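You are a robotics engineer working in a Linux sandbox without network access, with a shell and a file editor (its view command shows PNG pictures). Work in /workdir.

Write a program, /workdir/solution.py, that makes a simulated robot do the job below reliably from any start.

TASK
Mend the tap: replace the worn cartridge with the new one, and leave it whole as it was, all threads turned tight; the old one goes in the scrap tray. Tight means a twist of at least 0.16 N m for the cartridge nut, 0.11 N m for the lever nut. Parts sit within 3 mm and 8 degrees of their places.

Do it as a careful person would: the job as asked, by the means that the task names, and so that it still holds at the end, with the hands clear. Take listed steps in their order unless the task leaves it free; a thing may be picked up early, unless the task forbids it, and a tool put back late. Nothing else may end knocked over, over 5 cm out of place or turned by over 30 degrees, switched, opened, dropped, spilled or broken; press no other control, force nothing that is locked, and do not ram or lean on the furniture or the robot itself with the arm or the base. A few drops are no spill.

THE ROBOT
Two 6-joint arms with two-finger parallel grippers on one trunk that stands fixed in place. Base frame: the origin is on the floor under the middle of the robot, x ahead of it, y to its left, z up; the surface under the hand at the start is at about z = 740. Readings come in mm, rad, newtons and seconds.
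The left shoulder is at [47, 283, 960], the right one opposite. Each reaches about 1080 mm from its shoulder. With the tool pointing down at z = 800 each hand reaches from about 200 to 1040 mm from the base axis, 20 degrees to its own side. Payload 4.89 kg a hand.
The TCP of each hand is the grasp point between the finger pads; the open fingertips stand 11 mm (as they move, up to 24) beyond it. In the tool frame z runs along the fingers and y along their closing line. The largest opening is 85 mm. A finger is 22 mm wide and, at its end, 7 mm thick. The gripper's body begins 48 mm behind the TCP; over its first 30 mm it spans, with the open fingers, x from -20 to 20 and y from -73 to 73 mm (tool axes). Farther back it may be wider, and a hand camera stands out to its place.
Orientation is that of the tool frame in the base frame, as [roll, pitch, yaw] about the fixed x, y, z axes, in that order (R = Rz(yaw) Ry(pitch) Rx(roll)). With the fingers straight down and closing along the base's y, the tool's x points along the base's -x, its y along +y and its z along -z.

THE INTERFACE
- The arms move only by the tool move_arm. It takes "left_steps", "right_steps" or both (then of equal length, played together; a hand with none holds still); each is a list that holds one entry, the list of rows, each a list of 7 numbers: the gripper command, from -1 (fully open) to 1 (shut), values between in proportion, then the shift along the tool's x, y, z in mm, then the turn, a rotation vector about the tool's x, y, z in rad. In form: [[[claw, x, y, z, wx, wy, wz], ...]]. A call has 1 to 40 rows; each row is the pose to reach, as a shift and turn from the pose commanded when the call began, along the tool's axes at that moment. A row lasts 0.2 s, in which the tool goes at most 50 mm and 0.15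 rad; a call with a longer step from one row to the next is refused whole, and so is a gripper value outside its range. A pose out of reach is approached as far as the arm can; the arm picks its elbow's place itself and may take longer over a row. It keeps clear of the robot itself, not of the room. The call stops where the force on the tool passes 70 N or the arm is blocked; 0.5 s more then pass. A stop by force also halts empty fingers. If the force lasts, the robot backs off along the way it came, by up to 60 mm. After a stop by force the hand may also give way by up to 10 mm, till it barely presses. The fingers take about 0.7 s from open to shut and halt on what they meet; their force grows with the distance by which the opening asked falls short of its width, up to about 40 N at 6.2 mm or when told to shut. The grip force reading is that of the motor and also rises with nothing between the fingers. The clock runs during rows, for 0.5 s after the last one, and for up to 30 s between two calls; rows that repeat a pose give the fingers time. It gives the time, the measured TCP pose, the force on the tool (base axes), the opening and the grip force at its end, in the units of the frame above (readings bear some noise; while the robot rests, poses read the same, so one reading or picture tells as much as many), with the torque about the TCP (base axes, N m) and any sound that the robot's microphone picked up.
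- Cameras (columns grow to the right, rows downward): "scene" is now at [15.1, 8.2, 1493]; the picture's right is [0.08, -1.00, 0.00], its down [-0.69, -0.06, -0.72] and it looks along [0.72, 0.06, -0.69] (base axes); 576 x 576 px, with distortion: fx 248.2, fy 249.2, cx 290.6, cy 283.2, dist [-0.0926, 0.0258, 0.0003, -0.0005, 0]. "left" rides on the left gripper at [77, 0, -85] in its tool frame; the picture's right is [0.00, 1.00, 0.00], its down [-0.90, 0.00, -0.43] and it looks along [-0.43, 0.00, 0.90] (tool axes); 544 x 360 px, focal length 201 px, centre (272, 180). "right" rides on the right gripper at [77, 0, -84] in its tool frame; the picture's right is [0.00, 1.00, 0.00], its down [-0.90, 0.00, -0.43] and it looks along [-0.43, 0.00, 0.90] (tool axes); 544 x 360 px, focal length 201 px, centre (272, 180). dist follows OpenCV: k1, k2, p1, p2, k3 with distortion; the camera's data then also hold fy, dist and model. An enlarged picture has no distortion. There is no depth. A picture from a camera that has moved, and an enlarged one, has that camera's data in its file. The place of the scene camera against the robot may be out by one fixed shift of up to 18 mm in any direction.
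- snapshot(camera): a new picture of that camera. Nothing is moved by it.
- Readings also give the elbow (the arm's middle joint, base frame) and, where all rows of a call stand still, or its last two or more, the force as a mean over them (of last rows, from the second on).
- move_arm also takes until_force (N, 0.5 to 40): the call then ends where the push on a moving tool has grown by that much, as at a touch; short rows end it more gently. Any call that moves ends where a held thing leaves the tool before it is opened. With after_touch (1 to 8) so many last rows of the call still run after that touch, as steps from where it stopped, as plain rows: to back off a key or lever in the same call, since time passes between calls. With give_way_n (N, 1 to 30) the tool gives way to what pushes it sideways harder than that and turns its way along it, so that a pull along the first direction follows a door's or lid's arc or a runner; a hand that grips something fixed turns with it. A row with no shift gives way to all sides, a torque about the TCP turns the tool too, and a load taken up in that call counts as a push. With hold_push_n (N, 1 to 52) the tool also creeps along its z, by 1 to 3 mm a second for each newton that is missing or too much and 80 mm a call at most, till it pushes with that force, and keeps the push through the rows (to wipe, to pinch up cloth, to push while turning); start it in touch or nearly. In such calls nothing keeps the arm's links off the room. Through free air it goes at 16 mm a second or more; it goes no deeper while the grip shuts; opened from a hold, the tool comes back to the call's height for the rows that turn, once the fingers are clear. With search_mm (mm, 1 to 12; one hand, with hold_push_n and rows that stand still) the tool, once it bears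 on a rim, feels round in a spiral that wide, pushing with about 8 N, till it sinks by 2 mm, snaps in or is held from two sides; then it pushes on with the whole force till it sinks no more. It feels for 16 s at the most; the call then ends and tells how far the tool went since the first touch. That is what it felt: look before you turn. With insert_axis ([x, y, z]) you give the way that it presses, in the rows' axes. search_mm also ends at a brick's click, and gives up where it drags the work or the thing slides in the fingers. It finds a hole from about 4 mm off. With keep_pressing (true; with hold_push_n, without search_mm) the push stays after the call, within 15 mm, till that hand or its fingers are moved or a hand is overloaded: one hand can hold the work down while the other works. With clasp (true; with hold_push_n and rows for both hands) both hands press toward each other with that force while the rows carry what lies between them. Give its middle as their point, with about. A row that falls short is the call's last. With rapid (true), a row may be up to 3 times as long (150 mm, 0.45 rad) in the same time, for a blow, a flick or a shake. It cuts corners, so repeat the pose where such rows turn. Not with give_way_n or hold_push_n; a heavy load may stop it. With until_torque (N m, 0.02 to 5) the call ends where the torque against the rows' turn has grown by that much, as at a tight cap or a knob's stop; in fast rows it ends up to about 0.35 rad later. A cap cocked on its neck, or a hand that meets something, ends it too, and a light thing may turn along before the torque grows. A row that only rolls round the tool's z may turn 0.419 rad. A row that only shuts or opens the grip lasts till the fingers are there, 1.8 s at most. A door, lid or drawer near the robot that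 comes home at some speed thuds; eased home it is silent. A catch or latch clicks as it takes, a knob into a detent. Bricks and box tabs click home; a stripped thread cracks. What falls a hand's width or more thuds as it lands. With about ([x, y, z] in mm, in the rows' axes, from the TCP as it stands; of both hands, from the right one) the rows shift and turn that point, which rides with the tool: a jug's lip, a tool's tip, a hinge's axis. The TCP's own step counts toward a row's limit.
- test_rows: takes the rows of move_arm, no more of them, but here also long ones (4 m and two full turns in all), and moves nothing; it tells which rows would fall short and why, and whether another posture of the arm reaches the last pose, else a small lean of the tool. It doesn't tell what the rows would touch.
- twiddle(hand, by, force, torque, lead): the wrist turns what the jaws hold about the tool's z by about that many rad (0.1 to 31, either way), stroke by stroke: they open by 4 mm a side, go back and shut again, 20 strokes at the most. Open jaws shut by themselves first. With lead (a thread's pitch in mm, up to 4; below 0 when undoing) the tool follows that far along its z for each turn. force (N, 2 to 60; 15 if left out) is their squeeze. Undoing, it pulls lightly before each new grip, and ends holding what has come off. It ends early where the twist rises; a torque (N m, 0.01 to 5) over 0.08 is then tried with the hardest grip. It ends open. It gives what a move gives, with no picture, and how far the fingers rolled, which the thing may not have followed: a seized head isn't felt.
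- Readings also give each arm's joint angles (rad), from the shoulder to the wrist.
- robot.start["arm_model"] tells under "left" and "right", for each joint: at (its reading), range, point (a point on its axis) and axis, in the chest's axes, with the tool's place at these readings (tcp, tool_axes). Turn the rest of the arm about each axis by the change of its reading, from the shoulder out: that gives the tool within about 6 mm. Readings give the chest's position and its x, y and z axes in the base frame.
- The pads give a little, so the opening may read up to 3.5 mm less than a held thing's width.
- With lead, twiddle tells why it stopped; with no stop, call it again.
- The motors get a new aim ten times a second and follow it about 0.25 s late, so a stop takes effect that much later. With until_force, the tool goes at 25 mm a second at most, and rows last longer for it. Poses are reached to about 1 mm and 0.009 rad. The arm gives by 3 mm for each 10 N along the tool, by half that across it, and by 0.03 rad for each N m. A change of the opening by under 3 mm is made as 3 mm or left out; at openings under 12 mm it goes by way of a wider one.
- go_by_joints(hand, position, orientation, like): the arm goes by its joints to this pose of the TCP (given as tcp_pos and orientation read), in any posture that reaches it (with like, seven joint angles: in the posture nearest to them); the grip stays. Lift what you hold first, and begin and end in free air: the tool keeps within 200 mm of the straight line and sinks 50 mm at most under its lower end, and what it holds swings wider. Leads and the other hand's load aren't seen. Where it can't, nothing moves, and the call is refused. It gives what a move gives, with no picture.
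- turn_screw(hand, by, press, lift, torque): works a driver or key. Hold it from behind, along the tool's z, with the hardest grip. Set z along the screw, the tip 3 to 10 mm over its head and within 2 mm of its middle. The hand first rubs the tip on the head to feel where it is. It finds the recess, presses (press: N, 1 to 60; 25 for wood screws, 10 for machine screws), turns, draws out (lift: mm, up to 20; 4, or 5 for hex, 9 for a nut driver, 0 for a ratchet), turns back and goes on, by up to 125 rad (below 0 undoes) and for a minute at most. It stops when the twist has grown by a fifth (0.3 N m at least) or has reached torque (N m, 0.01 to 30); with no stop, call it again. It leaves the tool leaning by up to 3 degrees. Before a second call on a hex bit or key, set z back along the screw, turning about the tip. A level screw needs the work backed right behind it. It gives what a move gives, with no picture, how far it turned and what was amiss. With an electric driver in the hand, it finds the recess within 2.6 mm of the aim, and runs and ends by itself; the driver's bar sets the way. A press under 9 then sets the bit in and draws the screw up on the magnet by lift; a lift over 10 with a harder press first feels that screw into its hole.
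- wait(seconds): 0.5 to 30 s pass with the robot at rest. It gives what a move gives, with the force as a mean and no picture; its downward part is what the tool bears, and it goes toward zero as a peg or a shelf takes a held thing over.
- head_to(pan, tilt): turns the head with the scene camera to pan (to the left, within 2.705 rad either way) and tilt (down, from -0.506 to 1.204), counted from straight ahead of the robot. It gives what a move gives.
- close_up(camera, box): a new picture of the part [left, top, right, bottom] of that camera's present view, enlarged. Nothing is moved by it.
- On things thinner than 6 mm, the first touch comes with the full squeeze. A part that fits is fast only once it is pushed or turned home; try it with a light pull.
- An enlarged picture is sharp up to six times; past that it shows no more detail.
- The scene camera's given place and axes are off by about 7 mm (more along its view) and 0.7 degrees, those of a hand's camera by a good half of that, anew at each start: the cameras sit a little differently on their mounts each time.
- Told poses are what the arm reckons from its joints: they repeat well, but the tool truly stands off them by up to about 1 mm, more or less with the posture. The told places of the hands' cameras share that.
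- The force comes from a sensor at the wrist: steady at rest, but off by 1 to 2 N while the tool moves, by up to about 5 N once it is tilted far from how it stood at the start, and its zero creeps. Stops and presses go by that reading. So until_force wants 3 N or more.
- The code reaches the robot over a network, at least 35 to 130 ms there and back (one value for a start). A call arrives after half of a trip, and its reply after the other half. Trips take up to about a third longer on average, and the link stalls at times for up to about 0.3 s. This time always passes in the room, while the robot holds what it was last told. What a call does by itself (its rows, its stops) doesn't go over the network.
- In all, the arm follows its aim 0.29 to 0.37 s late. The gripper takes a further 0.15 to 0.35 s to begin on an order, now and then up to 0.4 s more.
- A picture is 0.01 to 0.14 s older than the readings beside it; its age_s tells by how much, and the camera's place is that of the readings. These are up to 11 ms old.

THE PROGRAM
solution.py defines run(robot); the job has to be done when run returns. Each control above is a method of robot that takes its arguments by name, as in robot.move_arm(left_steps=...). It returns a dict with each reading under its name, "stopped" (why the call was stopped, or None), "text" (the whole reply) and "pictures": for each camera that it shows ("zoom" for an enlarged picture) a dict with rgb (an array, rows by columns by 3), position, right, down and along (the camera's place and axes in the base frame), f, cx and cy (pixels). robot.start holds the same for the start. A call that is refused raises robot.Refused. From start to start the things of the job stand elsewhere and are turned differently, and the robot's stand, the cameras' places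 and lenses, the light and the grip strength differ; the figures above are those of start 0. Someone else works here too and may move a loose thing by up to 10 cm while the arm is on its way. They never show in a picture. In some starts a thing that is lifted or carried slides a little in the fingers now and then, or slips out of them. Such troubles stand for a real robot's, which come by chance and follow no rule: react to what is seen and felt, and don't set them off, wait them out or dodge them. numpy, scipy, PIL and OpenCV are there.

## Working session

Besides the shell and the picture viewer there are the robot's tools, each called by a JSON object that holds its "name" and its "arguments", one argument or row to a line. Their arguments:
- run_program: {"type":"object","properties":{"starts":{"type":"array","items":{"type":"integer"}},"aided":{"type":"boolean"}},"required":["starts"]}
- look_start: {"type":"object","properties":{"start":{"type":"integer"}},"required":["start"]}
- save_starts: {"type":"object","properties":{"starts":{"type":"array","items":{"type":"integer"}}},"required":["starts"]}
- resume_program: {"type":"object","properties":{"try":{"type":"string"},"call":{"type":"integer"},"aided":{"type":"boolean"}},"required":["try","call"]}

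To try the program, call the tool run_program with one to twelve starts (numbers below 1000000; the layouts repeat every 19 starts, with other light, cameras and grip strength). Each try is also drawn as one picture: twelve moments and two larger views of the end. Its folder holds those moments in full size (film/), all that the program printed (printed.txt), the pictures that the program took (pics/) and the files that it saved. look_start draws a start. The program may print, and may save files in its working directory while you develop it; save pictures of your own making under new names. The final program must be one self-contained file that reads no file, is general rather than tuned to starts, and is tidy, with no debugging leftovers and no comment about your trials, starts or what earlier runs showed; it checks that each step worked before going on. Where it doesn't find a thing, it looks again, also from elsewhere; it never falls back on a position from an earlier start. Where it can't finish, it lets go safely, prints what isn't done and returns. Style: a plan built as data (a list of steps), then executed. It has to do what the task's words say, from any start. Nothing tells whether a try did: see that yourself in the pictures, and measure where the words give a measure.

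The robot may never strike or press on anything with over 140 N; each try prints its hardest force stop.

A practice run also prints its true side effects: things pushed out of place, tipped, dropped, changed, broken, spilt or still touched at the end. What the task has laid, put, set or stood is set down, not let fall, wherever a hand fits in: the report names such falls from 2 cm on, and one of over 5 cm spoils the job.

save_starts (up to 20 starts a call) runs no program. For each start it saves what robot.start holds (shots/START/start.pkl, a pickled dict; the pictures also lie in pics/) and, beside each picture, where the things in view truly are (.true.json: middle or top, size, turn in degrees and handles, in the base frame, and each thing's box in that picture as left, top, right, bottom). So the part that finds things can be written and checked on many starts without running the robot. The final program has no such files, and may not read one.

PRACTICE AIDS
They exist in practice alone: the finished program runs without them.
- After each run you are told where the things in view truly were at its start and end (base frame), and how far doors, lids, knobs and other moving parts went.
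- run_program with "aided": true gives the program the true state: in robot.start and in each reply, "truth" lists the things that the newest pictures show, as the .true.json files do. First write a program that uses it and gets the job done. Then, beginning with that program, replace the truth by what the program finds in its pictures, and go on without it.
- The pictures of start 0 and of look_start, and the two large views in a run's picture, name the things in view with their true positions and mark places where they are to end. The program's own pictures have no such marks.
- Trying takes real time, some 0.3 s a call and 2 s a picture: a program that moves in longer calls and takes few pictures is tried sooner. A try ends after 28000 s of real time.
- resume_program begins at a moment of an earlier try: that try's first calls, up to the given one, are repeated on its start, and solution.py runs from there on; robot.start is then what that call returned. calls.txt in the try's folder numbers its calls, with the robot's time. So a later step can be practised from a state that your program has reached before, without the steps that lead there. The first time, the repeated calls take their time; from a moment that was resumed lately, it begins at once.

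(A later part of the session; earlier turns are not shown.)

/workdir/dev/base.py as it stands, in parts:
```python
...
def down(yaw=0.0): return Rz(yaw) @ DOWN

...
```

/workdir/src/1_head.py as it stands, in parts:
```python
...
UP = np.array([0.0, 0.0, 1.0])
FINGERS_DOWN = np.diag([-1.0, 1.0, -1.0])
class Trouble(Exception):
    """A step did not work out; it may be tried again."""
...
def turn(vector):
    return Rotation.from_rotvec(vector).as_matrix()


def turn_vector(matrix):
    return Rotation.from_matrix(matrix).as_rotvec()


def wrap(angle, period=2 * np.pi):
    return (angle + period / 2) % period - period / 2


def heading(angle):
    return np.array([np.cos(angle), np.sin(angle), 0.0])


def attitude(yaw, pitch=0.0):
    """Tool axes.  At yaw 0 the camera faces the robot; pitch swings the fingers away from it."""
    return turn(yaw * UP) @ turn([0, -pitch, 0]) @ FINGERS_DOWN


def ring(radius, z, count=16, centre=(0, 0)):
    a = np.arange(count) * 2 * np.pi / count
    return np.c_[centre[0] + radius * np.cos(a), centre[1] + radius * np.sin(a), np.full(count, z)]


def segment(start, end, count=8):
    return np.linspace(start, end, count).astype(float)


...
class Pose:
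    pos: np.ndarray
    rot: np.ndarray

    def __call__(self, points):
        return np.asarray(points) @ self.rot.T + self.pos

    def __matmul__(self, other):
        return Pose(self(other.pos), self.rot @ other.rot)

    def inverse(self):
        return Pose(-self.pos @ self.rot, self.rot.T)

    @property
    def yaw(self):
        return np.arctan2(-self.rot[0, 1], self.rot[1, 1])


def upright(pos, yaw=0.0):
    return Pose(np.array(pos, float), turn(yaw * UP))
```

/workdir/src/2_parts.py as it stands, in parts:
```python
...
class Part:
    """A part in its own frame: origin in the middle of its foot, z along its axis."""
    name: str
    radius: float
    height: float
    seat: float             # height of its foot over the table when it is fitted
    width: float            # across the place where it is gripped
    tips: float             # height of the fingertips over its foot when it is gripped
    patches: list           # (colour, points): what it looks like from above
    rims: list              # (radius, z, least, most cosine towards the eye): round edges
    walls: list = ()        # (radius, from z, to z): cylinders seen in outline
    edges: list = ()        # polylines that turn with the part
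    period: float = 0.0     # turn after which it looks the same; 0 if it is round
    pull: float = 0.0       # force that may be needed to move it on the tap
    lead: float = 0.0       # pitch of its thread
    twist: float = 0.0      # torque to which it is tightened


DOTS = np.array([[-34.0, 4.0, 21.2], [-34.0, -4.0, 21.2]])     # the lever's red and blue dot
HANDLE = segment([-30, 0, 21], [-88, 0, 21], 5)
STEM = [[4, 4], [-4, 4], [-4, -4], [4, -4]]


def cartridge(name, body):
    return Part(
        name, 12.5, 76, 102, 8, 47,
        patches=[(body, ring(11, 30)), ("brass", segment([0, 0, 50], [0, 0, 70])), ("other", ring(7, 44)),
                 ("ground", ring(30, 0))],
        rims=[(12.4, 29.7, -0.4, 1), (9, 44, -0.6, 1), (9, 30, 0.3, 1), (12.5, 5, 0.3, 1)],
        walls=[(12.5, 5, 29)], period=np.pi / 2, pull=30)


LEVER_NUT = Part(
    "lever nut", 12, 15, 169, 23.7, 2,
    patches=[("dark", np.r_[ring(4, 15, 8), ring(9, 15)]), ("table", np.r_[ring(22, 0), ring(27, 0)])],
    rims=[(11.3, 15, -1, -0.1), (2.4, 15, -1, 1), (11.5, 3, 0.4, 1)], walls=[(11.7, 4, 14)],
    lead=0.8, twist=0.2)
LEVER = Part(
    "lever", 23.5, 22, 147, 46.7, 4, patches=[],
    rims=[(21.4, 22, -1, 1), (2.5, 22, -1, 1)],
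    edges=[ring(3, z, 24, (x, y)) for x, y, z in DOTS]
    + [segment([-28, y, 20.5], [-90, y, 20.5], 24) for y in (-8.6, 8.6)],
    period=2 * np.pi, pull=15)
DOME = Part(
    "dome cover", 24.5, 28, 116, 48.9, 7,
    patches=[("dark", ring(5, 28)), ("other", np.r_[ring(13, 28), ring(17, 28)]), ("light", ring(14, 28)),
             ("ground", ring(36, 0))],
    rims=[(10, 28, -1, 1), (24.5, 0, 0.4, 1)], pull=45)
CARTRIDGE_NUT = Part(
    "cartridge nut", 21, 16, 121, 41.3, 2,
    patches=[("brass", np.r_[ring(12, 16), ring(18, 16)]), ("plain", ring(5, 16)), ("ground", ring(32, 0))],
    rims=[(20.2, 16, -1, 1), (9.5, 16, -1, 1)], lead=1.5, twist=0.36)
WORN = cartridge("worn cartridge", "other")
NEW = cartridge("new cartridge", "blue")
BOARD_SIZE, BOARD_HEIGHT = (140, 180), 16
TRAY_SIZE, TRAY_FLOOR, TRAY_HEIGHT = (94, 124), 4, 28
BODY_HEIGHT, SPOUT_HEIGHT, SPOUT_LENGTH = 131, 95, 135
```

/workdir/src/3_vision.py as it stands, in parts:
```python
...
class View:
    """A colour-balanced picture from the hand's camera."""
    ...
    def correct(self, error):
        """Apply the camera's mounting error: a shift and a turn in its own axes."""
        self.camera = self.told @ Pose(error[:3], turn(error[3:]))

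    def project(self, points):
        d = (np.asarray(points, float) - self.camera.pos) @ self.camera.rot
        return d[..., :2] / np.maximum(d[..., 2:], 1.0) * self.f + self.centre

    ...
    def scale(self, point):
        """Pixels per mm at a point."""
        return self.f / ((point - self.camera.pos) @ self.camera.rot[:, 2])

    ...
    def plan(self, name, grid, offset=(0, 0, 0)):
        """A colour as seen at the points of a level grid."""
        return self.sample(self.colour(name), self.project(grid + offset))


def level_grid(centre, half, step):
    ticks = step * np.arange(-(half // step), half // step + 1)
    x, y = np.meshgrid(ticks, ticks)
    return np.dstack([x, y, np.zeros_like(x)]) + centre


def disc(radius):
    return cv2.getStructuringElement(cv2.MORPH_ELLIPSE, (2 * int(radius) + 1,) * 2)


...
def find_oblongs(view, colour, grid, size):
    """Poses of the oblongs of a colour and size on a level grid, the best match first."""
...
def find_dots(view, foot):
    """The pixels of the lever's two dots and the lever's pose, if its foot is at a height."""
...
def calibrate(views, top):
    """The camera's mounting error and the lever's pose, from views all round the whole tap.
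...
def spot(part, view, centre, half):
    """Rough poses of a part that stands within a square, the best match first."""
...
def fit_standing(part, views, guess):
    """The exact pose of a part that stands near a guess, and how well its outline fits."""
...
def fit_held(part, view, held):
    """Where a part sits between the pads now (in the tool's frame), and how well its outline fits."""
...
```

```bash
cd /workdir; cat > src/4_hand.py <<'EOF'
# ---------------------------------------------------------------- the hand

FULL_OPENING = 85.0
WRIST_SWING = 2.75      # how far the last joint is turned either way


def fingertip(width):
    """How far the fingertips stand beyond the TCP at an opening."""
    return np.interp(width, [0, 8, 16, 24, 40, 48, 60, 85], [23.8, 24.2, 24.1, 23.9, 22.5, 21.2, 18.8, 10.7])


class Hand:
    """One arm with its gripper and camera, driven by poses in the base frame."""

    def __init__(self, robot, side):
        self.robot, self.side = robot, side
        self.read(robot.start)
        self.aim = self.pose                    # what the arm was last told; rows count from it
        self.opening = FULL_OPENING
        model = robot.start["arm_model"][side]
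        joints, axes = np.array(model["point"]), np.array(model["axis"])
        self.base = joints[0] + robot.start["chest position"]
        self.wrist_sense = np.sign(axes[6, 2])
        self.offset = (joints[5] - joints[0]) @ axes[1]
        self.arm_length = sum(np.linalg.norm(np.cross(joints[b] - joints[a], axes[1])) for a, b in ((1, 3), (3, 4)))
        self.wrist_length = abs((joints[6] - joints[5]) @ axes[5])
        self.tool_length = abs(joints[5, 2] - model["tcp"][2])
        self.gain, self.error = np.ones(3), np.zeros(6)
        self.lens = View(robot.start["pictures"][side], self.gain, upright([0, 0, 0]), self.error)
        self.mount = self.pose.inverse() @ self.lens.told

    def read(self, reply):
        def value(name):
            return reply[f"{self.side}_{name}"]

        self.pose = Pose(np.array(value("tcp_pos"), float), Rotation.from_euler("xyz", value("orientation")).as_matrix())
        self.force = np.array(value("force"), float)
        self.twist = value("torque")[2]
        self.width = value("grip_width")
        self.wrist = value("joint angles")[6]
        self.text = reply["text"]

    # -- the arm's shape

    def bearing(self, pos):
        """The direction in which the arm stretches to a place."""
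        way = pos[:2] - self.base[:2]
        return np.arctan2(way[1], way[0]) - np.arcsin(self.offset / max(np.linalg.norm(way), 200))

    def angles(self, tool):
        """The yaw, as the wrist can take it, and the pitch of a pose."""
        bearing = self.bearing(tool.pos)
        yaw = bearing + wrap(tool.yaw - bearing)
        return yaw, np.arctan2(tool.rot[:, 2] @ heading(yaw), -tool.rot[2, 2])

    def wrist_joints(self, tool):
        """The middles of the wrist's joints, from the tool to the forearm."""
        outer = tool([0, 0, -self.tool_length])
        side = heading(self.bearing(outer) + np.pi / 2)
        link = np.cross(tool.rot[:, 2], side)
        inner = outer - self.wrist_length * link / np.linalg.norm(link)
        return np.array([outer, inner, inner - self.offset * side])

    def spare_reach(self, tool):
        """By how much the arm could stretch further at a pose; negative if it cannot take it."""
        if abs(wrap(tool.yaw - self.bearing(tool.pos))) > WRIST_SWING + 0.05:
            return -1.0
        return self.arm_length - np.linalg.norm(self.wrist_joints(tool)[2] - self.base)

    def balls(self, tool, opening):
        """Rows of x, y, z and radius: balls that enclose the hand and wrist."""
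        y, z = opening / 2, fingertip(opening)
        balls = [(x, s * (y + 4), z - 5, 5) for x in (-6, 6) for s in (-1, 1)]
        balls += [(0, s * b, c, r) for s in (-1, 1) for b, c, r in ((y + 8, z - 26, 14), (y + 14, -30, 20), (52, -62, 23))]
        balls = np.array(balls + [(0, 0, -95, 44), (0, 0, -160, 44), (48, 0, -100, 25), (80, 0, -96, 27)], float)
        return np.r_[np.c_[tool(balls[:, :3]), balls[:, 3]], np.c_[self.wrist_joints(tool), [55, 55, 55]]]

    def line(self, start, end, step=30.0):
        """The poses on a straight way, at most a row apart."""
        a, b = (np.r_[tool.pos, self.angles(tool)] for tool in (start, end))
        count = int(np.ceil(max(np.linalg.norm((b - a)[:3]) / step, np.abs(b - a)[3:].sum() / 0.125, 1)))
        return [stance(point[:3], *point[3:]) for point in np.linspace(a, b, count + 1)[1:]]

    # -- moving

    def play(self, rows, **options):
        """Run rows (shift and turn from the aim); tells whether the call was stopped."""
        steps = [[[1 - 2 * self.opening / FULL_OPENING, *map(float, row)] for row in rows]]
        reply = self.robot.move_arm(**{f"{self.side}_steps": steps}, **options)
        self.read(reply)
        self.aim = self.pose if reply["stopped"] else self.aim @ Pose(np.array(rows[-1][:3]), turn(rows[-1][3:]))
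        return bool(reply["stopped"])

    def move(self, tool, step=30.0):
        """Go straight to a pose through free air."""
        path = self.line(self.aim, tool, step)
        for first in range(0, len(path), 22):
            moves = [self.aim.inverse() @ pose for pose in path[first:first + 22]]
            if self.play([np.r_[move.pos, turn_vector(move.rot)] for move in moves + moves[-1:]]):
                raise Trouble("the hand was stopped on its way")
        lag = self.aim.inverse() @ self.pose
        self.aim = self.aim @ Pose(0.5 * lag.pos, turn(0.5 * turn_vector(lag.rot)))

    def align(self, tool):
        """Go to a pose close by and take out the last tenths of a millimetre."""
        for _ in range(4):
            self.move(tool, 10)
            if np.linalg.norm((self.pose.pos - tool.pos)[:2]) < 0.3:
                return

    def shift(self, rise, step=2.0, **options):
        """Go straight up or down from the aim, also in touch; tells whether the hand was stopped."""
        count = int(np.clip(np.ceil(abs(rise) / step), 1, 39))
        rows = [np.r_[UP @ self.aim.rot * rise * (k + 1) / count, 0, 0, 0] for k in range(count)]
        return self.play(rows + rows[-1:], **options)

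    def feel(self, z, force=4.0, step=2.0):
        """Go down to a height, unless the hand touches something first; tells whether it did."""
        while self.aim.pos[2] - z > 0.05:
            if self.shift(-min(self.aim.pos[2] - z, 38 * step), step, until_force=force):
                return True
        return False

    def spin(self, angle, lead=0.0, step=0.38, **options):
        """Roll the wrist, anticlockwise from above, following a thread; tells whether it was stopped."""
        count = max(int(np.ceil(abs(angle) / step)), 1)
        row = np.array([0, 0, -lead / (2 * np.pi), 0, 0, -1]) * angle / count
        for first in range(0, count, 39):
            rows = [row * (k + 1) for k in range(min(39, count - first))]
            if self.play(rows + rows[-1:], **options):
                return True
        return False

    def room_to_spin(self, sense):
        return WRIST_SWING - sense * self.wrist_sense * self.wrist

    def open_to(self, opening):
        self.opening = min(opening, FULL_OPENING)
        self.play([np.zeros(6)] * 2)

    def look(self, point=None, half=None):
        """A picture; given a point, an enlarged one that shows some mm round it."""
        if point is None:
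            picture = self.robot.snapshot(camera=self.side)["pictures"][self.side]
        else:
            self.lens.told = self.pose @ self.mount
            self.lens.correct(self.error)
            size = np.array(self.lens.rgb.shape[1::-1])
            box = size / 2 * np.clip(2 * half * self.lens.scale(point) / size[1], 1 / 6, 0.9)
            middle = np.clip(self.lens.project(point), box, size - box)
            corners = [int(round(x)) for x in np.r_[middle - box, middle + box]]
            picture = self.robot.close_up(camera=self.side, box=corners)["pictures"]["zoom"]
        return View(picture, self.gain, self.mount, self.error)


EOF
python3 - <<'EOF'
p='/workdir/src/1_head.py'; s=open(p).read()
a=s.index('def attitude'); b=s.index('def ring')
s=s[:a]+s[b:]
s=s.replace('''        return np.arctan2(-self.rot[0, 1], self.rot[1, 1])
''','''        return np.arctan2(-self.rot[0, 1], self.rot[1, 1])

    def raised(self, rise):
        return Pose(self.pos + rise * UP, self.rot)
''')
s=s.rstrip('\n')+'''


def stance(pos, yaw=0.0, pitch=0.0):
    """A pose of the tool, fingers down.  At yaw 0 its camera is on the robot's side; pitch lowers that side."""
    return Pose(np.array(pos, float), turn(yaw * UP) @ turn([0, -pitch, 0]) @ FINGERS_DOWN)


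'''
open(p,'w').write(s)
p='/workdir/src/2_parts.py'; s=open(p).read()
s=s.replace('''    pull: float = 0.0       # force that may be needed to move it on the tap
''','''    entry: float = 0.0      # how far above its seat a light push leaves it
    push: float = 0.0       # force with which it is pressed home
''')
s=s.replace('period=np.pi / 2, pull=30','period=np.pi / 2, entry=26, push=35').replace('period=2 * np.pi, pull=15','period=2 * np.pi, push=10').replace('pull=45','entry=3, push=48')
s=s.replace('lead=0.8,','entry=3.5, lead=0.8,').replace('lead=1.5,','entry=5, lead=1.5,')
s=s.rstrip('\n')+'\n\n\n'
open(p,'w').write(s)
EOF
cat > src/5_bench.py <<'EOF'
# ---------------------------------------------------------------- the bench

class Bench:
    """What is known of the table and the things on it."""
    CELL, TALL = 10.0, 290.0        # whatever is large and unknown counts as this tall

    def __init__(self):
        self.level = 740.0
        self.tap = self.tray = None
        self.fitted = [WORN, CARTRIDGE_NUT, DOME, LEVER, LEVER_NUT]
        self.loose = {}
        self.grid = level_grid([700, 0, self.level], 800, self.CELL)
        self.bare = np.zeros(self.grid.shape[:2], bool)
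        self.room = np.full(self.bare.shape, 1000.0)        # each cell's distance from the tall things

    def seat(self, part):
        return self.tap.raised(part.seat)

    @property
    def top(self):
        """The height of the tap, as far as it is built up."""
        return self.level + max([BODY_HEIGHT] + [part.seat + part.height for part in self.fitted])

    def note(self, view):
        """Take in where a view shows bare table; large things other than tap and tray count as tall."""
        self.grid[..., 2] = self.level
        self.bare |= view.plan("table", self.grid) > 0.5
        unknown = ~self.bare
        for pose, size in ((self.tap, BOARD_SIZE), (self.tray, TRAY_SIZE)):
            if pose is not None:
                unknown &= (np.abs(pose.inverse()(self.grid))[..., :2] > np.array(size) / 2 + 20).any(2)
        tall = cv2.morphologyEx(unknown.astype(np.uint8), cv2.MORPH_OPEN, disc(4))
        self.room = cv2.distanceTransform(1 - tall, cv2.DIST_L2, 5) * self.CELL

    def columns(self, but=None):
        """Rows of x, y, top and radius: upright cylinders that enclose the known things."""
        shapes = [(pose(points), radius) for part, pose in self.loose.items() if part is not but
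                  for points, radius in part.columns]
        if self.tap is not None:
            board = level_grid(BOARD_HEIGHT * UP, 80, 10).reshape(-1, 3)
            shapes += [(self.tap(board[np.abs(board[:, 0]) < BOARD_SIZE[0] / 2]), 12), (self.tap([BODY_HEIGHT * UP]), 26),
                       (self.tap(segment([0, 0, SPOUT_HEIGHT], [-SPOUT_LENGTH, 0, SPOUT_HEIGHT])), 17)]
            shapes += [(self.seat(part)(points), radius) for part in self.fitted for points, radius in part.columns]
        if self.tray is not None:
            corners = np.c_[np.sign(STEM) * TRAY_SIZE / 2, np.full(4, TRAY_HEIGHT)]
            shapes += [(self.tray(segment(a, b, 14)), 6) for a, b in zip(corners, np.roll(corners, 1, 0))]
        return np.concatenate([np.zeros((0, 4))] + [np.c_[points, np.full(len(points), r)] for points, r in shapes])

    def clearance(self, balls, columns):
        """The least gap between some balls (rows of x, y, z and radius) and the things on the table."""
        beside = np.linalg.norm(balls[:, None, :2] - columns[:, :2], axis=2) - columns[:, 3]
        known = np.hypot(np.maximum(beside, 0), np.maximum(balls[:, None, 2] - columns[:, 2], 0)).min(1, initial=1000)
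        u, v = np.clip(np.round((balls - self.grid[0, 0, [0, 1, 2, 2]])[:, :2] / self.CELL), 0, len(self.room) - 1).astype(int).T
        unknown = np.hypot(self.room[v, u], np.maximum(balls[:, 2] - self.level - self.TALL, 0))
        return (np.minimum(known, unknown) - balls[:, 3]).min()

    def free_places(self, part):
        """Places on the bare table with room round them, the handiest first."""
        bare = cv2.distanceTransform(self.bare.astype(np.uint8), cv2.DIST_L2, 5) * self.CELL
        places = self.grid[(bare > 45) & (self.room > 130)]
        columns = self.columns(but=part)
        own = np.concatenate([points for points, _ in part.columns])[:, :2] @ self.tap.rot[:2, :2].T
        gaps = np.min([np.linalg.norm(places[:, None, :2] + point - columns[:, :2], axis=2) - columns[:, 3]
                       for point in own], axis=(0, 2))
        cost = np.linalg.norm(places - self.tap.pos, axis=1) + 5 * np.maximum(115 - gaps, 0)
        return places[np.argsort(cost)]


EOF
python3 - <<'EOF'
p='/workdir/src/2_parts.py'; s=open(p).read()
s=s.replace('''    twist: float = 0.0      # torque to which it is tightened
''','''    twist: float = 0.0      # torque to which it is tightened

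    @property
    def columns(self):
        """Upright cylinders that enclose it: (middles of their tops, radius)."""
        return [([self.height * UP], self.radius)] + ([(HANDLE, 11)] if self is LEVER else [])
''')
open(p,'w').write(s)
EOF
cat > src/6_job.py <<'EOF'
# ---------------------------------------------------------------- the job

ROUND = np.radians(np.arange(0, 360, 15))
PITCHES = (0, 0.15, -0.15, 0.3, -0.3, 0.45, -0.45)
LOOKOUTS = ((520, 120), (560, -80), (620, 330), (400, 120))     # x and y, to the hand's own side
NUDGES = [(0, 0)] + [(r, a) for r in (0.9, 1.8) for a in np.radians([0, 180, 90, 270, 45, 225, 135, 315])]


class Job:
    def __init__(self, robot):
        self.hand, self.spare = Hand(robot, "left"), Hand(robot, "right")
        self.bench = Bench()
        self.part = None        # what the hand holds
        self.held = None        # its pose in the tool's frame
        self.gripped = None     # how the camera saw it there when it was taken

    # -- getting about

    def clearance(self, tool, columns, opening=None):
        balls = self.hand.balls(tool, self.hand.width if opening is None else opening)
        if self.part is not None:
            for points, radius in self.part.columns:
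                feet = (tool @ self.held)(np.array(points) * [1, 1, 0] + radius * UP)
                balls = np.r_[balls, np.c_[feet, np.full(len(feet), 1.3 * radius)]]
        return self.bench.clearance(balls, columns)

    def travel(self, end):
        """Go to a pose, rising only as far as the things on the way demand."""
        hand, start, columns = self.hand, self.hand.aim, self.bench.columns()
        margin = min(20, self.clearance(start, columns) - 1, self.clearance(end, columns) - 1)
        for height in np.arange(min(start.pos[2], end.pos[2]), self.bench.level + 520, 15):
            over = [tool.raised(max(height - tool.pos[2], 0)) for tool in (start, end)]
            if all(self.clearance(tool, columns) >= margin for tool in hand.line(*over, 15)):
                break
        else:
            over = [start, end]
        for tool in (*over, end):
            if np.abs(tool.pos - hand.aim.pos).max() > 2 or tool is end:
                hand.move(tool)

    def best(self, tools, yaw, opening, but=None, headroom=0):
        """Of some poses the best: within reach, clear of things, upright, and near a yaw."""
        columns = self.bench.columns(but)

        def merit(tool):
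            return (min(self.clearance(tool, columns, opening), 20) - 30 * abs(self.hand.angles(tool)[1])
                    - 2 * abs(wrap(tool.yaw - yaw)))

        tools = [tool for tool in tools if self.hand.spare_reach(tool.raised(headroom)) > 8]
        if not tools:
            raise Trouble("a place is out of the arm's reach")
        return max(tools, key=merit)

    def look_over(self, place, yaw=0.0):
        """Bring the camera to where it has a good view of a place."""
        aims = [stance(place, a, pitch) for a in ROUND[::2] for pitch in PITCHES]
        self.travel(self.best([aim @ upright([0, 0, -back]) for aim in aims for back in (225,)], yaw, self.hand.width))

    def look_out(self, x, y):
        """Go high over the table and take a wide view of it."""
        outward = np.sign(self.hand.base[1])
        self.travel(stance([x, outward * y, self.bench.level + 510], 0, 0.2))
        return self.hand.look()

    # -- finding things

    def find_tap(self):
        hand, bench = self.hand, self.bench
        self.spare.move(stance([380, 560 * np.sign(self.spare.base[1]), bench.level + 410]))
        for x, y in LOOKOUTS:
            view = self.look_out(x, y)
            hand.gain = hand.gain * TABLE_RGB / np.median(view.rgb[40:200, 120:420], axis=(0, 1))
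            view = hand.look()
            grid = level_grid([700, 0, bench.level + BOARD_HEIGHT], 700, 4)
            trays = find_oblongs(view, "red", grid, TRAY_SIZE)
            bench.tray = trays[0].raised(-BOARD_HEIGHT) if trays else bench.tray
            for board in find_oblongs(view, "wood", grid, BOARD_SIZE):
                hand.move(stance(board.pos + [-60, 0, 324]))
                dots = find_dots(hand.look(board.pos + LEVER.seat * UP, 90), bench.level + LEVER.seat)
                if dots:
                    bench.tap = dots[2].raised(-LEVER.seat)
                    bench.note(view)
                    return
        raise Trouble("the tap was not found")

    def measure_tap(self):
        """Calibrate the camera on the tap, and find the tap's axis, height and the way its lever points."""
        hand, bench = self.hand, self.bench
        views, wide = [], []
        for height, swing in ((340, 0.3), (300, 1.9), (225, 2.4), (225, 0.8), (225, -0.8), (225, -2.4), (300, -1.3)):
            hand.move(stance(bench.tap.pos + height * UP, hand.bearing(bench.tap.pos) + swing))
            views.append(hand.look(bench.seat(LEVER)([-10, 0, 25]), 55))
            wide += [hand.look()] if height >= 300 else []
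        lever = calibrate(views, bench.top)[1]
        hand.open_to(0)
        hand.move(stance(np.r_[lever.pos[:2], bench.top + fingertip(0) + 25], hand.bearing(lever.pos)))
        if not hand.feel(bench.top + fingertip(0) - 20):
            raise Trouble("the top of the tap was not felt")
        top = hand.pose.pos[2] - fingertip(0)
        hand.shift(20, 10)
        hand.error, lever = calibrate(views, top)
        bench.tap = lever.raised(-LEVER.seat)
        bench.level = bench.tap.pos[2]
        for view in wide:
            view.correct(hand.error)
            bench.note(view)

    def find_tray(self):
        hand, bench = self.hand, self.bench

        def see(centre, half):
            grid = level_grid(np.r_[centre[:2], bench.level + TRAY_HEIGHT - 6], half, 4)
            trays = find_oblongs(hand.look(), "red", grid, TRAY_SIZE)
            return upright(np.r_[trays[0].pos[:2], bench.level], trays[0].yaw) if trays else None

        for lookout in (None, *LOOKOUTS):
            if lookout:
                self.look_out(*lookout)
                bench.tray = see(np.array([700, 0]), 700)
            if bench.tray is not None:
                self.look_over(bench.tray.pos + (60 * UP if self.part else 0), hand.bearing(bench.tray.pos))
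                bench.tray = see(bench.tray.pos, 240)
            if bench.tray is not None:
                return
        raise Trouble("the scrap tray was not found")

    def guesses(self, part):
        """Places where a part may be: where it was last, then wherever it seems to be from high up."""
        bench = self.bench
        last = bench.loose[part].pos if part in bench.loose else bench.tap.pos
        if part in bench.loose:
            yield last
        tiles = level_grid([700, 0, bench.level], 480, 240).reshape(-1, 3)
        tiles = tiles[(tiles[:, 0] > 300) & (tiles[:, 0] < 1100)]
        for lookout in LOOKOUTS:
            for tile in tiles[np.argsort(np.linalg.norm(tiles - last, axis=1))]:
                if np.abs(self.hand.pose.pos[2] - bench.level - 510) > 5 or tile is tiles[0]:
                    self.look_out(*lookout)
                for pose in spot(part, self.hand.look(tile, 170), tile, 140):
                    yield pose.pos

    def find(self, part):
        """Find a loose part; returns the close view in which it was recognised."""
        hand, bench = self.hand, self.bench
        for place in self.guesses(part):
            self.look_over(place)
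            for guess in spot(part, hand.look(place, 150), place, 130):
                view = hand.look(guess(part.middle), part.span)
                pose, share = fit_standing(part, [view], (spot(part, view, guess.pos, 12) or [guess])[0])
                if share > 0.5:
                    bench.loose[part] = pose
                    return view
        raise Trouble(f"the {part.name} was not found")

    # -- taking and leaving parts

    def grasps(self, part, pose, pitches=PITCHES):
        """The poses in which the tool can grip a part."""
        yaws = pose.yaw + np.arange(0, 2 * np.pi - 0.1, min(part.period, np.pi)) if part.period else ROUND
        pad = Pose(np.array([0, 0, 8 - fingertip(part.width)]), np.eye(3))
        return [stance(pose.pos + (part.tips + 8 + 11 * abs(pitch)) * UP, yaw, pitch) @ pad
                for yaw in yaws for pitch in pitches]

    def holds(self, part):
        return -3 < self.hand.width - part.width < 2

    def reach_round(self, part, tool):
        """Lower the open fingers round a part."""
        hand = self.hand
        if hand.feel(tool.pos[2], 6, 4):
            hand.shift(part.height, 10)
            raise Trouble(f"the fingers did not get round the {part.name}")

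    def grip(self, part):
        self.hand.open_to(0)
        if not self.holds(part):
            self.hand.open_to(part.width + 20)
            self.hand.shift(part.height + 10, 10)
            raise Trouble(f"the grip on the {part.name} failed")

    def take(self, part, held):
        """Note that the hand holds a part."""
        self.part, self.held = part, held
        self.bench.loose.pop(part, None)
        if part in self.bench.fitted:
            self.bench.fitted.remove(part)

    def see_held(self):
        view = self.hand.look((self.hand.pose @ self.held)(self.part.middle), self.part.span)
        return fit_held(self.part, view, self.held)

    def pick_up(self, part):
        hand, bench = self.hand, self.bench
        hand.open_to(FULL_OPENING)
        far = self.find(part)
        opening, above = part.width + 22, part.height - part.tips + 15
        tool = self.best(self.grasps(part, bench.loose[part]), 0.0, opening, part, 110)
        self.travel(tool.raised(above + 10))
        near = hand.look(bench.loose[part](part.middle), part.span)
        pose, share = fit_standing(part, [far, near], bench.loose[part])
        if share < 0.5:
            raise Trouble(f"the {part.name} is no longer where it was seen")
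        tool = min(self.grasps(part, pose), key=lambda other: np.abs(other.rot - tool.rot).sum())
        hand.open_to(opening)
        hand.align(tool.raised(above))
        self.reach_round(part, tool)
        self.grip(part)
        held = hand.pose.inverse() @ pose
        held.pos[1] = 0
        self.take(part, held)
        self.gripped = self.see_held()[0]
        self.lift(20)

    def lift(self, rise, step=8.0):
        if self.hand.shift(rise, step) or not self.holds(self.part):
            raise Trouble(f"the {self.part.name} slipped out of the fingers")

    def placings(self, place, yaws=None):
        """The poses of the tool in which the held part stands at a place."""
        return [upright(place, yaw) @ self.held.inverse() for yaw in (ROUND if yaws is None else yaws)]

    def let_go(self):
        """Open the fingers and take them up off the part."""
        part, self.part = self.part, None
        self.hand.open_to(part.width + 18)
        self.hand.shift(part.height - part.tips + 15, 10)

    def set_down(self, tool):
        """Stand the held part where it is with the tool at a pose."""
        hand, part = self.hand, self.part
        self.travel(tool.raised(35))
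        touched = hand.feel(tool.pos[2] + 10, 5, 5) or hand.feel(tool.pos[2] - 12)
        if not self.holds(part):
            raise Trouble(f"the {part.name} slipped out of the fingers")
        if not touched or hand.pose.pos[2] > tool.pos[2] + 14:
            hand.shift(30, 10)
            raise Trouble(f"the {part.name} did not come to stand where it should")
        pose = hand.pose @ self.held
        self.bench.loose[part] = upright(np.r_[pose.pos[:2], (tool @ self.held).pos[2]], pose.yaw)
        self.let_go()

    def lay_aside(self):
        """Stand the held part on a free place within easy reach."""
        hand, bench, part = self.hand, self.bench, self.part
        place = next(place for place in bench.free_places(part)
                     if 110 < hand.spare_reach(stance(place + 225 * UP, hand.bearing(place))) < 420)
        yaws = [bench.tap.yaw] if part is LEVER else None
        self.set_down(self.best(self.placings(place, yaws), hand.pose.yaw, part.width + 18))

    # -- taking the tap apart

    def come_to(self, part, tool):
        """Put the open fingers round a part on the tap."""
        self.travel(stance(np.r_[tool.pos[:2], self.bench.top + 40], *self.hand.angles(tool)))
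        self.hand.open_to(part.width + 14)
        self.hand.align(tool.raised(part.height - part.tips + 8))
        self.reach_round(part, tool)

    def wound(self, part, sense):
        """The grasp of a nut on the tap that leaves the wrist a full stroke in one sense."""
        tool = self.grasps(part, self.bench.seat(part), [0])[0]
        return stance(tool.pos, self.hand.bearing(tool.pos) - sense * WRIST_SWING)

    def grip_again(self, part, sense):
        self.hand.open_to(part.width + 12)
        self.hand.spin(-sense * self.hand.room_to_spin(-sense))
        self.grip(part)

    def unscrew(self, part):
        hand = self.hand
        tool = self.wound(part, 1)
        self.come_to(part, tool)
        self.grip(part)
        held = tool.inverse() @ self.bench.seat(part)
        for _ in range(12):
            hand.spin(hand.room_to_spin(1), part.lead)
            load = hand.force[2]
            hand.shift(2.5)
            if load - hand.force[2] < 2.5:
                return self.take(part, held)
            hand.shift(-2.5)
            self.grip_again(part, 1)
        raise Trouble(f"the {part.name} does not come off its thread")

    def pull_off(self, part):
        hand, bench = self.hand, self.bench
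        seat = bench.seat(part)
        tools = self.grasps(part, seat)
        if part is WORN:
            tools = [tool for tool in tools
                     if any(hand.spare_reach(upright(bench.tray.pos + 110 * UP, yaw) @ seat.inverse() @ tool) > 30
                            for yaw in ROUND)] or tools
        self.come_to(part, self.best(tools, bench.tap.yaw, part.width + 14, part))
        self.grip(part)
        held = hand.pose.inverse() @ seat
        if hand.shift(20, 2) or not self.holds(part):
            raise Trouble(f"the {part.name} did not come off")
        self.take(part, held)

    def take_off(self, part):
        """End with a part of the tap in the hand, wherever it is now."""
        if part in self.bench.fitted:
            self.unscrew(part) if part.lead else self.pull_off(part)
            self.lift(self.bench.top + 15 - (self.hand.pose @ self.held).pos[2], 5)
        elif self.part is not part:
            self.pick_up(part)

    def remove(self, part):
        self.take_off(part)
        self.lay_aside()

    def scrap(self, part):
        hand, bench = self.hand, self.bench
        if part in bench.fitted:
            self.find_tray()
        self.take_off(part)
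        self.find_tray()
        floor = bench.tray.pos + TRAY_FLOOR * UP
        self.set_down(self.best(self.placings(floor), hand.bearing(floor), part.width + 18, headroom=60))

    # -- putting it together

    def over_seat(self, part):
        """The pose of the tool in which the held part would sit on the tap."""
        hand, seat = self.hand, self.bench.seat(part)
        if part.lead:
            return stance(np.zeros(3), self.wound(part, -1).yaw) and None
        return None

    def bring(self, part):
        """Carry a part, held squarely, to just above the tap; returns the tool's pose at its seat."""
        hand, bench = self.hand, self.bench
        seat = bench.seat(part)
        for _ in range(6):
            if self.part is not part:
                self.pick_up(part)
            if abs(hand.angles(hand.pose)[1]) < 0.05:
                if part.lead:
                    yaws = [self.wound(part, -1).yaw - (hand.pose.yaw - (hand.pose @ self.held).yaw)]
                else:
                    yaws = seat.yaw + np.arange(0, 2 * np.pi - 0.1, part.period or np.pi / 2)
                tool = self.best(self.placings(seat.pos, yaws), seat.yaw, part.width, part)
                self.travel(tool.raised(bench.top + 12 - seat.pos[2]))
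                slide = self.see_held()[0] @ self.gripped.inverse()
                if np.abs(slide(self.held(part.ends)) - self.held(part.ends)).max() < 1.2:
                    return tool
            self.lay_aside()
        raise Trouble(f"the {part.name} keeps sliding in the fingers")

    def lower(self, part, tool):
        """Lower the held part on to the tap, feeling for the way in."""
        hand = self.hand
        rise = hand.pose.pos[2] - tool.pos[2]
        for k, (radius, angle) in enumerate(NUDGES):
            swivel = 0.05 * (0, 1, -1)[k % 3] if part is LEVER else 0
            hand.align(stance(tool.pos + radius * heading(angle) + rise * UP, tool.yaw + swivel))
            hand.feel(tool.pos[2] - 6)
            rise = hand.pose.pos[2] - tool.pos[2]
            if not self.holds(part):
                raise Trouble(f"the {part.name} slipped out of the fingers")
            if rise < part.entry + 2.2:
                return
            hand.shift(3)
            rise += 3
        self.lift(self.bench.top + 15 - (hand.pose @ self.held).pos[2], 5)
        self.lay_aside()
        raise Trouble(f"the {part.name} does not go on")

    def press_home(self, part, tool):
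        hand = self.hand
        load = hand.force[2]
        hand.feel(tool.pos[2] - 15, min(part.push, 25), 1.5)
        while hand.force[2] - load < part.push and hand.aim.pos[2] > tool.pos[2] - 25 and "click" not in hand.text:
            hand.shift(-2.5)
        hand.shift(hand.pose.pos[2] - hand.aim.pos[2])

    def screw_on(self, part):
        hand = self.hand
        hand.shift(-1)
        for _ in range(12):
            if hand.spin(-hand.room_to_spin(-1), part.lead, 0.14, until_torque=0.4 * part.twist):
                return
            self.grip_again(part, -1)
        raise Trouble(f"the {part.name} does not take its thread")

    def tighten(self, part):
        hand = self.hand
        hand.open_to(part.width + 12)
        if hand.room_to_spin(-1) < 1.5:
            hand.spin(1.5)
        zero = hand.twist
        self.grip(part)
        for _ in range(70):
            hand.spin(-0.018)
            if hand.twist - zero > part.twist:
                return
        raise Trouble(f"the {part.name} does not get tight")

    def fit(self, part):
        tool = self.bring(part)
        self.lower(part, tool)
        if part.lead:
            self.screw_on(part)
            self.tighten(part)
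        else:
            self.press_home(part, tool)
        self.bench.fitted.append(part)
        self.let_go()

    def withdraw(self):
        if self.part is not None:
            self.lay_aside()
        self.hand.open_to(FULL_OPENING)
        self.look_out(*LOOKOUTS[0])

    def take_stock(self):
        """After trouble: find out whether the hand still holds its part."""
        if self.part is not None and not self.holds(self.part):
            pose = self.hand.pose @ self.held
            self.bench.loose[self.part] = upright(np.r_[pose.pos[:2], self.bench.level], pose.yaw)
            self.part = None


PLAN = [
    ("find the tap", Job.find_tap),
    ("measure the tap", Job.measure_tap),
    ("unscrew the lever nut", Job.remove, LEVER_NUT),
    ("lift off the lever", Job.remove, LEVER),
    ("pull off the dome cover", Job.remove, DOME),
    ("unscrew the cartridge nut", Job.remove, CARTRIDGE_NUT),
    ("put the worn cartridge in the scrap tray", Job.scrap, WORN),
    ("push in the new cartridge", Job.fit, NEW),
    ("screw the cartridge nut tight", Job.fit, CARTRIDGE_NUT),
    ("press on the dome cover", Job.fit, DOME),
    ("put on the lever", Job.fit, LEVER),
    ("screw the lever nut tight", Job.fit, LEVER_NUT),
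    ("take the hand away", Job.withdraw),
]


def run(robot):
    job = Job(robot)
    for number, (words, action, *arguments) in enumerate(PLAN):
        for _ in range(4):
            try:
                action(job, *arguments)
                break
            except Trouble as trouble:
                print(f"{words}: {trouble}")
                job.take_stock()
        else:
            print("Not done:", "; ".join(step[0] for step in PLAN[number:]))
            return
    print("The tap is mended.")
EOF
python3 - <<'EOF'
p='/workdir/src/6_job.py'; s=open(p).read()
a=s.index('    def over_seat'); b=s.index('    def bring')
s=s[:a]+s[b:]
s=s.replace('''            for tile in tiles[np.argsort(np.linalg.norm(tiles - last, axis=1))]:
                if np.abs(self.hand.pose.pos[2] - bench.level - 510) > 5 or tile is tiles[0]:
                    self.look_out(*lookout)
                for pose in spot(part, self.hand.look(tile, 170), tile, 140):
                    yield pose.pos
''','''            self.look_out(*lookout)
            seen = [pose.pos for tile in tiles for pose in spot(part, self.hand.look(tile, 170), tile, 130)]
            yield from sorted(seen, key=lambda place: np.linalg.norm(place - last))[:3]
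''')
open(p,'w').write(s)
p='/workdir/src/2_parts.py'; s=open(p).read()
s=s.replace('''    @property
    def columns(self):''','''    @property
    def middle(self):
        return np.array([-30 if self is LEVER else 0, 0, self.height / 2])

    @property
    def span(self):
        """Half the size of a picture that shows it whole."""
        return 80 if self is LEVER else max(self.radius, self.height / 2) + 14

    @property
    def ends(self):
        return np.array([0 * UP, self.height * UP])

    @property
    def columns(self):''')
open(p,'w').write(s)
EOF
cat > dev/tail.py <<'EOF'


# ======== dev recorder ========
import pickle, time, functools, traceback
np.set_printoptions(precision=2, suppress=True, linewidth=200)
_LOG = open('log.txt', 'w'); _S = dict(t=0, n=0, truth={}, depth=0, job=None, pic=0)
NAMES = {'lever': 'mixer lever', 'cartridge nut': 'cartridge nut'}
def log(*a):
    print(f"[{_S['n']:4d} {_S['t']:6.1f}]" + ' ' * _S['depth'], *a, file=_LOG, flush=True)
def fmt(x):
    if isinstance(x, Part): return x.name
    if isinstance(x, Pose): return f"P({x.pos} y{np.degrees(x.yaw):.1f} t{np.degrees(np.arccos(min(1,abs(x.rot[2,2])))):.1f})"
    if isinstance(x, View): return f"V{getattr(x,'num','')}"
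    if isinstance(x, (list, tuple)): return '[' + ','.join(fmt(y) for y in x[:4]) + ']'
    if isinstance(x, (float, np.floating)): return f"{x:.2f}"
    if isinstance(x, (Job, Hand, Bench)): return ''
    return str(x)[:60]
def tr(part):
    for k, t in _S['truth'].items():
        if k == NAMES.get(part.name, part.name):
            return f"TRUE@{t['t']:.0f} c{t.get('centre')} z{t.get('foot_top_z')} y{t.get('yaw')} tilt{t.get('tilt')}"
    return ''
class Rec:
    def __init__(s, robot): s._r = robot; s.start = robot.start; s.Refused = robot.Refused
    def __getattr__(s, name):
        f = getattr(s._r, name)
        def call(**k):
            r = f(**k); _S['n'] += 1; _S['t'] = r.get('t', _S['t'])
            for t in r.get('truth') or []: _S['truth'][t['name']] = dict(t, t=_S['t'])
            _S['last'] = r
            if name == 'move_arm':
                side = 'left' if 'left_steps' in k else 'right'; rows = k[side + '_steps'][0]
                extra = [x[:150] for x in r['text'].split('\n') if 'heard' in x]
                log('.', len(rows), np.array(rows[-1]), {a: round(b, 2) for a, b in k.items() if 'steps' not in a} or '', '->', r[side + '_tcp_pos'], 'F', r[side + '_force'], 'T', r[side + '_torque'][2], 'w', r[side + '_grip_width'], 'q', r[side + '_joint angles'][6], str(r['stopped'] or '')[:150], extra or '')
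            return r
        return call
def traced(f, name, quiet=False):
    @functools.wraps(f)
    def g(*a, **k):
        if not quiet: log('>', name, *[fmt(x) for x in a])
        _S['depth'] += 1
        try: r = f(*a, **k)
        except Trouble as e:
            log('! TROUBLE', name, e); raise
        finally: _S['depth'] -= 1
        part = next((x for x in a if isinstance(x, Part)), None)
        if r is not None: log('<', name, *([fmt(x) for x in a[:3]] if quiet else []), '=', fmt(r), tr(part) if part else '')
        return r
    return g
_look = Hand.look
def look(self, point=None, half=None):
    v = _look(self, point, half); pics = _S['last']['pictures']; p = pics.get('zoom') or pics[self.side]
    v.num = _S['n']; job = _S['job']
    pickle.dump(dict(p, gain=self.gain, error=self.error, mount=(self.mount.pos, self.mount.rot), truth=_S['last'].get('truth'), point=point,
                     level=job.bench.level, part=job.part and job.part.name, held=job.part and (job.held.pos, job.held.rot)), open(f'v{v.num:04d}.pkl', 'wb'))
    return v
Hand.look = look
for _n in [n for n, f in vars(Job).items() if callable(f) and not n.startswith('_') and n not in ('clearance', 'holds', 'grasps', 'placings', 'guesses', 'wound', 'best')]:
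    setattr(Job, _n, traced(getattr(Job, _n), _n))
for _n in ('spot', 'fit_standing', 'fit_held', 'calibrate'):
    globals()[_n] = traced(globals()[_n], _n, True)
PLAN = [(w, getattr(Job, f.__name__), *a) for w, f, *a in PLAN]
_init = Job.__init__
def init(self, robot): _init(self, robot); _S['job'] = self
Job.__init__ = init
_run = run
def run(robot):
    try: _run(Rec(robot))
    except Exception:
        log(traceback.format_exc()); print(traceback.format_exc()[-600:])
    print('t', _S['t'], 'calls', _S['n'])
EOF
cat > dev/build.sh <<'EOF'
#!/bin/sh
cd /workdir; cat src/[1-9]*.py > /tmp/clean.py
if [ "$1" = final ]; then cp /tmp/clean.py solution.py; else cat /tmp/clean.py dev/tail.py > solution.py; fi
python3 -m pyflakes /tmp/clean.py 2>/dev/null; python3 -c "import solution" && wc -l /tmp/clean.py; rm -rf __pycache__
EOF
chmod +x dev/build.sh; dev/build.sh; nproc
```

```text
1115 /tmp/clean.py
2
```

{"name": "run_program", "arguments": {
  "starts": [0],
  "aided": true
}}

```text
start 0: the program ran to its end; ended at 1167 s after 764 calls; force stops 0; side effects: none; picture: runs/015_start0/film.png
truly, at the start (base frame, mm): new cartridge middle [614.0, 80.0, 778.0], turned 179.0 degrees; mixer lever middle [714.0, 150.0, 898.0], turned -90.0 degrees; dome cover middle [750.0, 150.0, 870.0], turned -90.0 degrees; lever nut middle [750.0, 150.0, 916.0], turned -90.0 degrees; scrap top [760.0, -130.0, 744.0], turned -90.0 degrees
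truly, at the end (base frame, mm): new cartridge middle [750.0, 150.0, 880.0], turned -89.0 degrees; mixer lever middle [535.0, 20.0, 751.0], turned -90.0 degrees; cartridge nut middle [481.0, 150.0, 748.0], turned 75.0 degrees; dome cover middle [571.0, 280.0, 754.0], turned -91.0 degrees; lever nut middle [711.0, 359.0, 747.0], turned 42.0 degrees; worn cartridge middle [757.0, -132.0, 782.0], turned -120.0 degrees; scrap top [760.0, -130.0, 744.0], turned -90.0 degrees; scrap tray middle [760.0, -130.0, 754.0], turned -90.0 degrees
screw the cartridge nut tight: the cartridge nut keeps sliding in the fingers
screw the cartridge nut tight: the cartridge nut keeps sliding in the fingers
screw the cartridge nut tight: the cartridge nut keeps sliding in the fingers
screw the cartridge nut tight: the cartridge nut keeps sliding in the fingers
Not done: screw the cartridge nut tight; press on the dome cover; put on the lever; screw the lever nut tight; take the hand away
t 1167.4 calls 764
```

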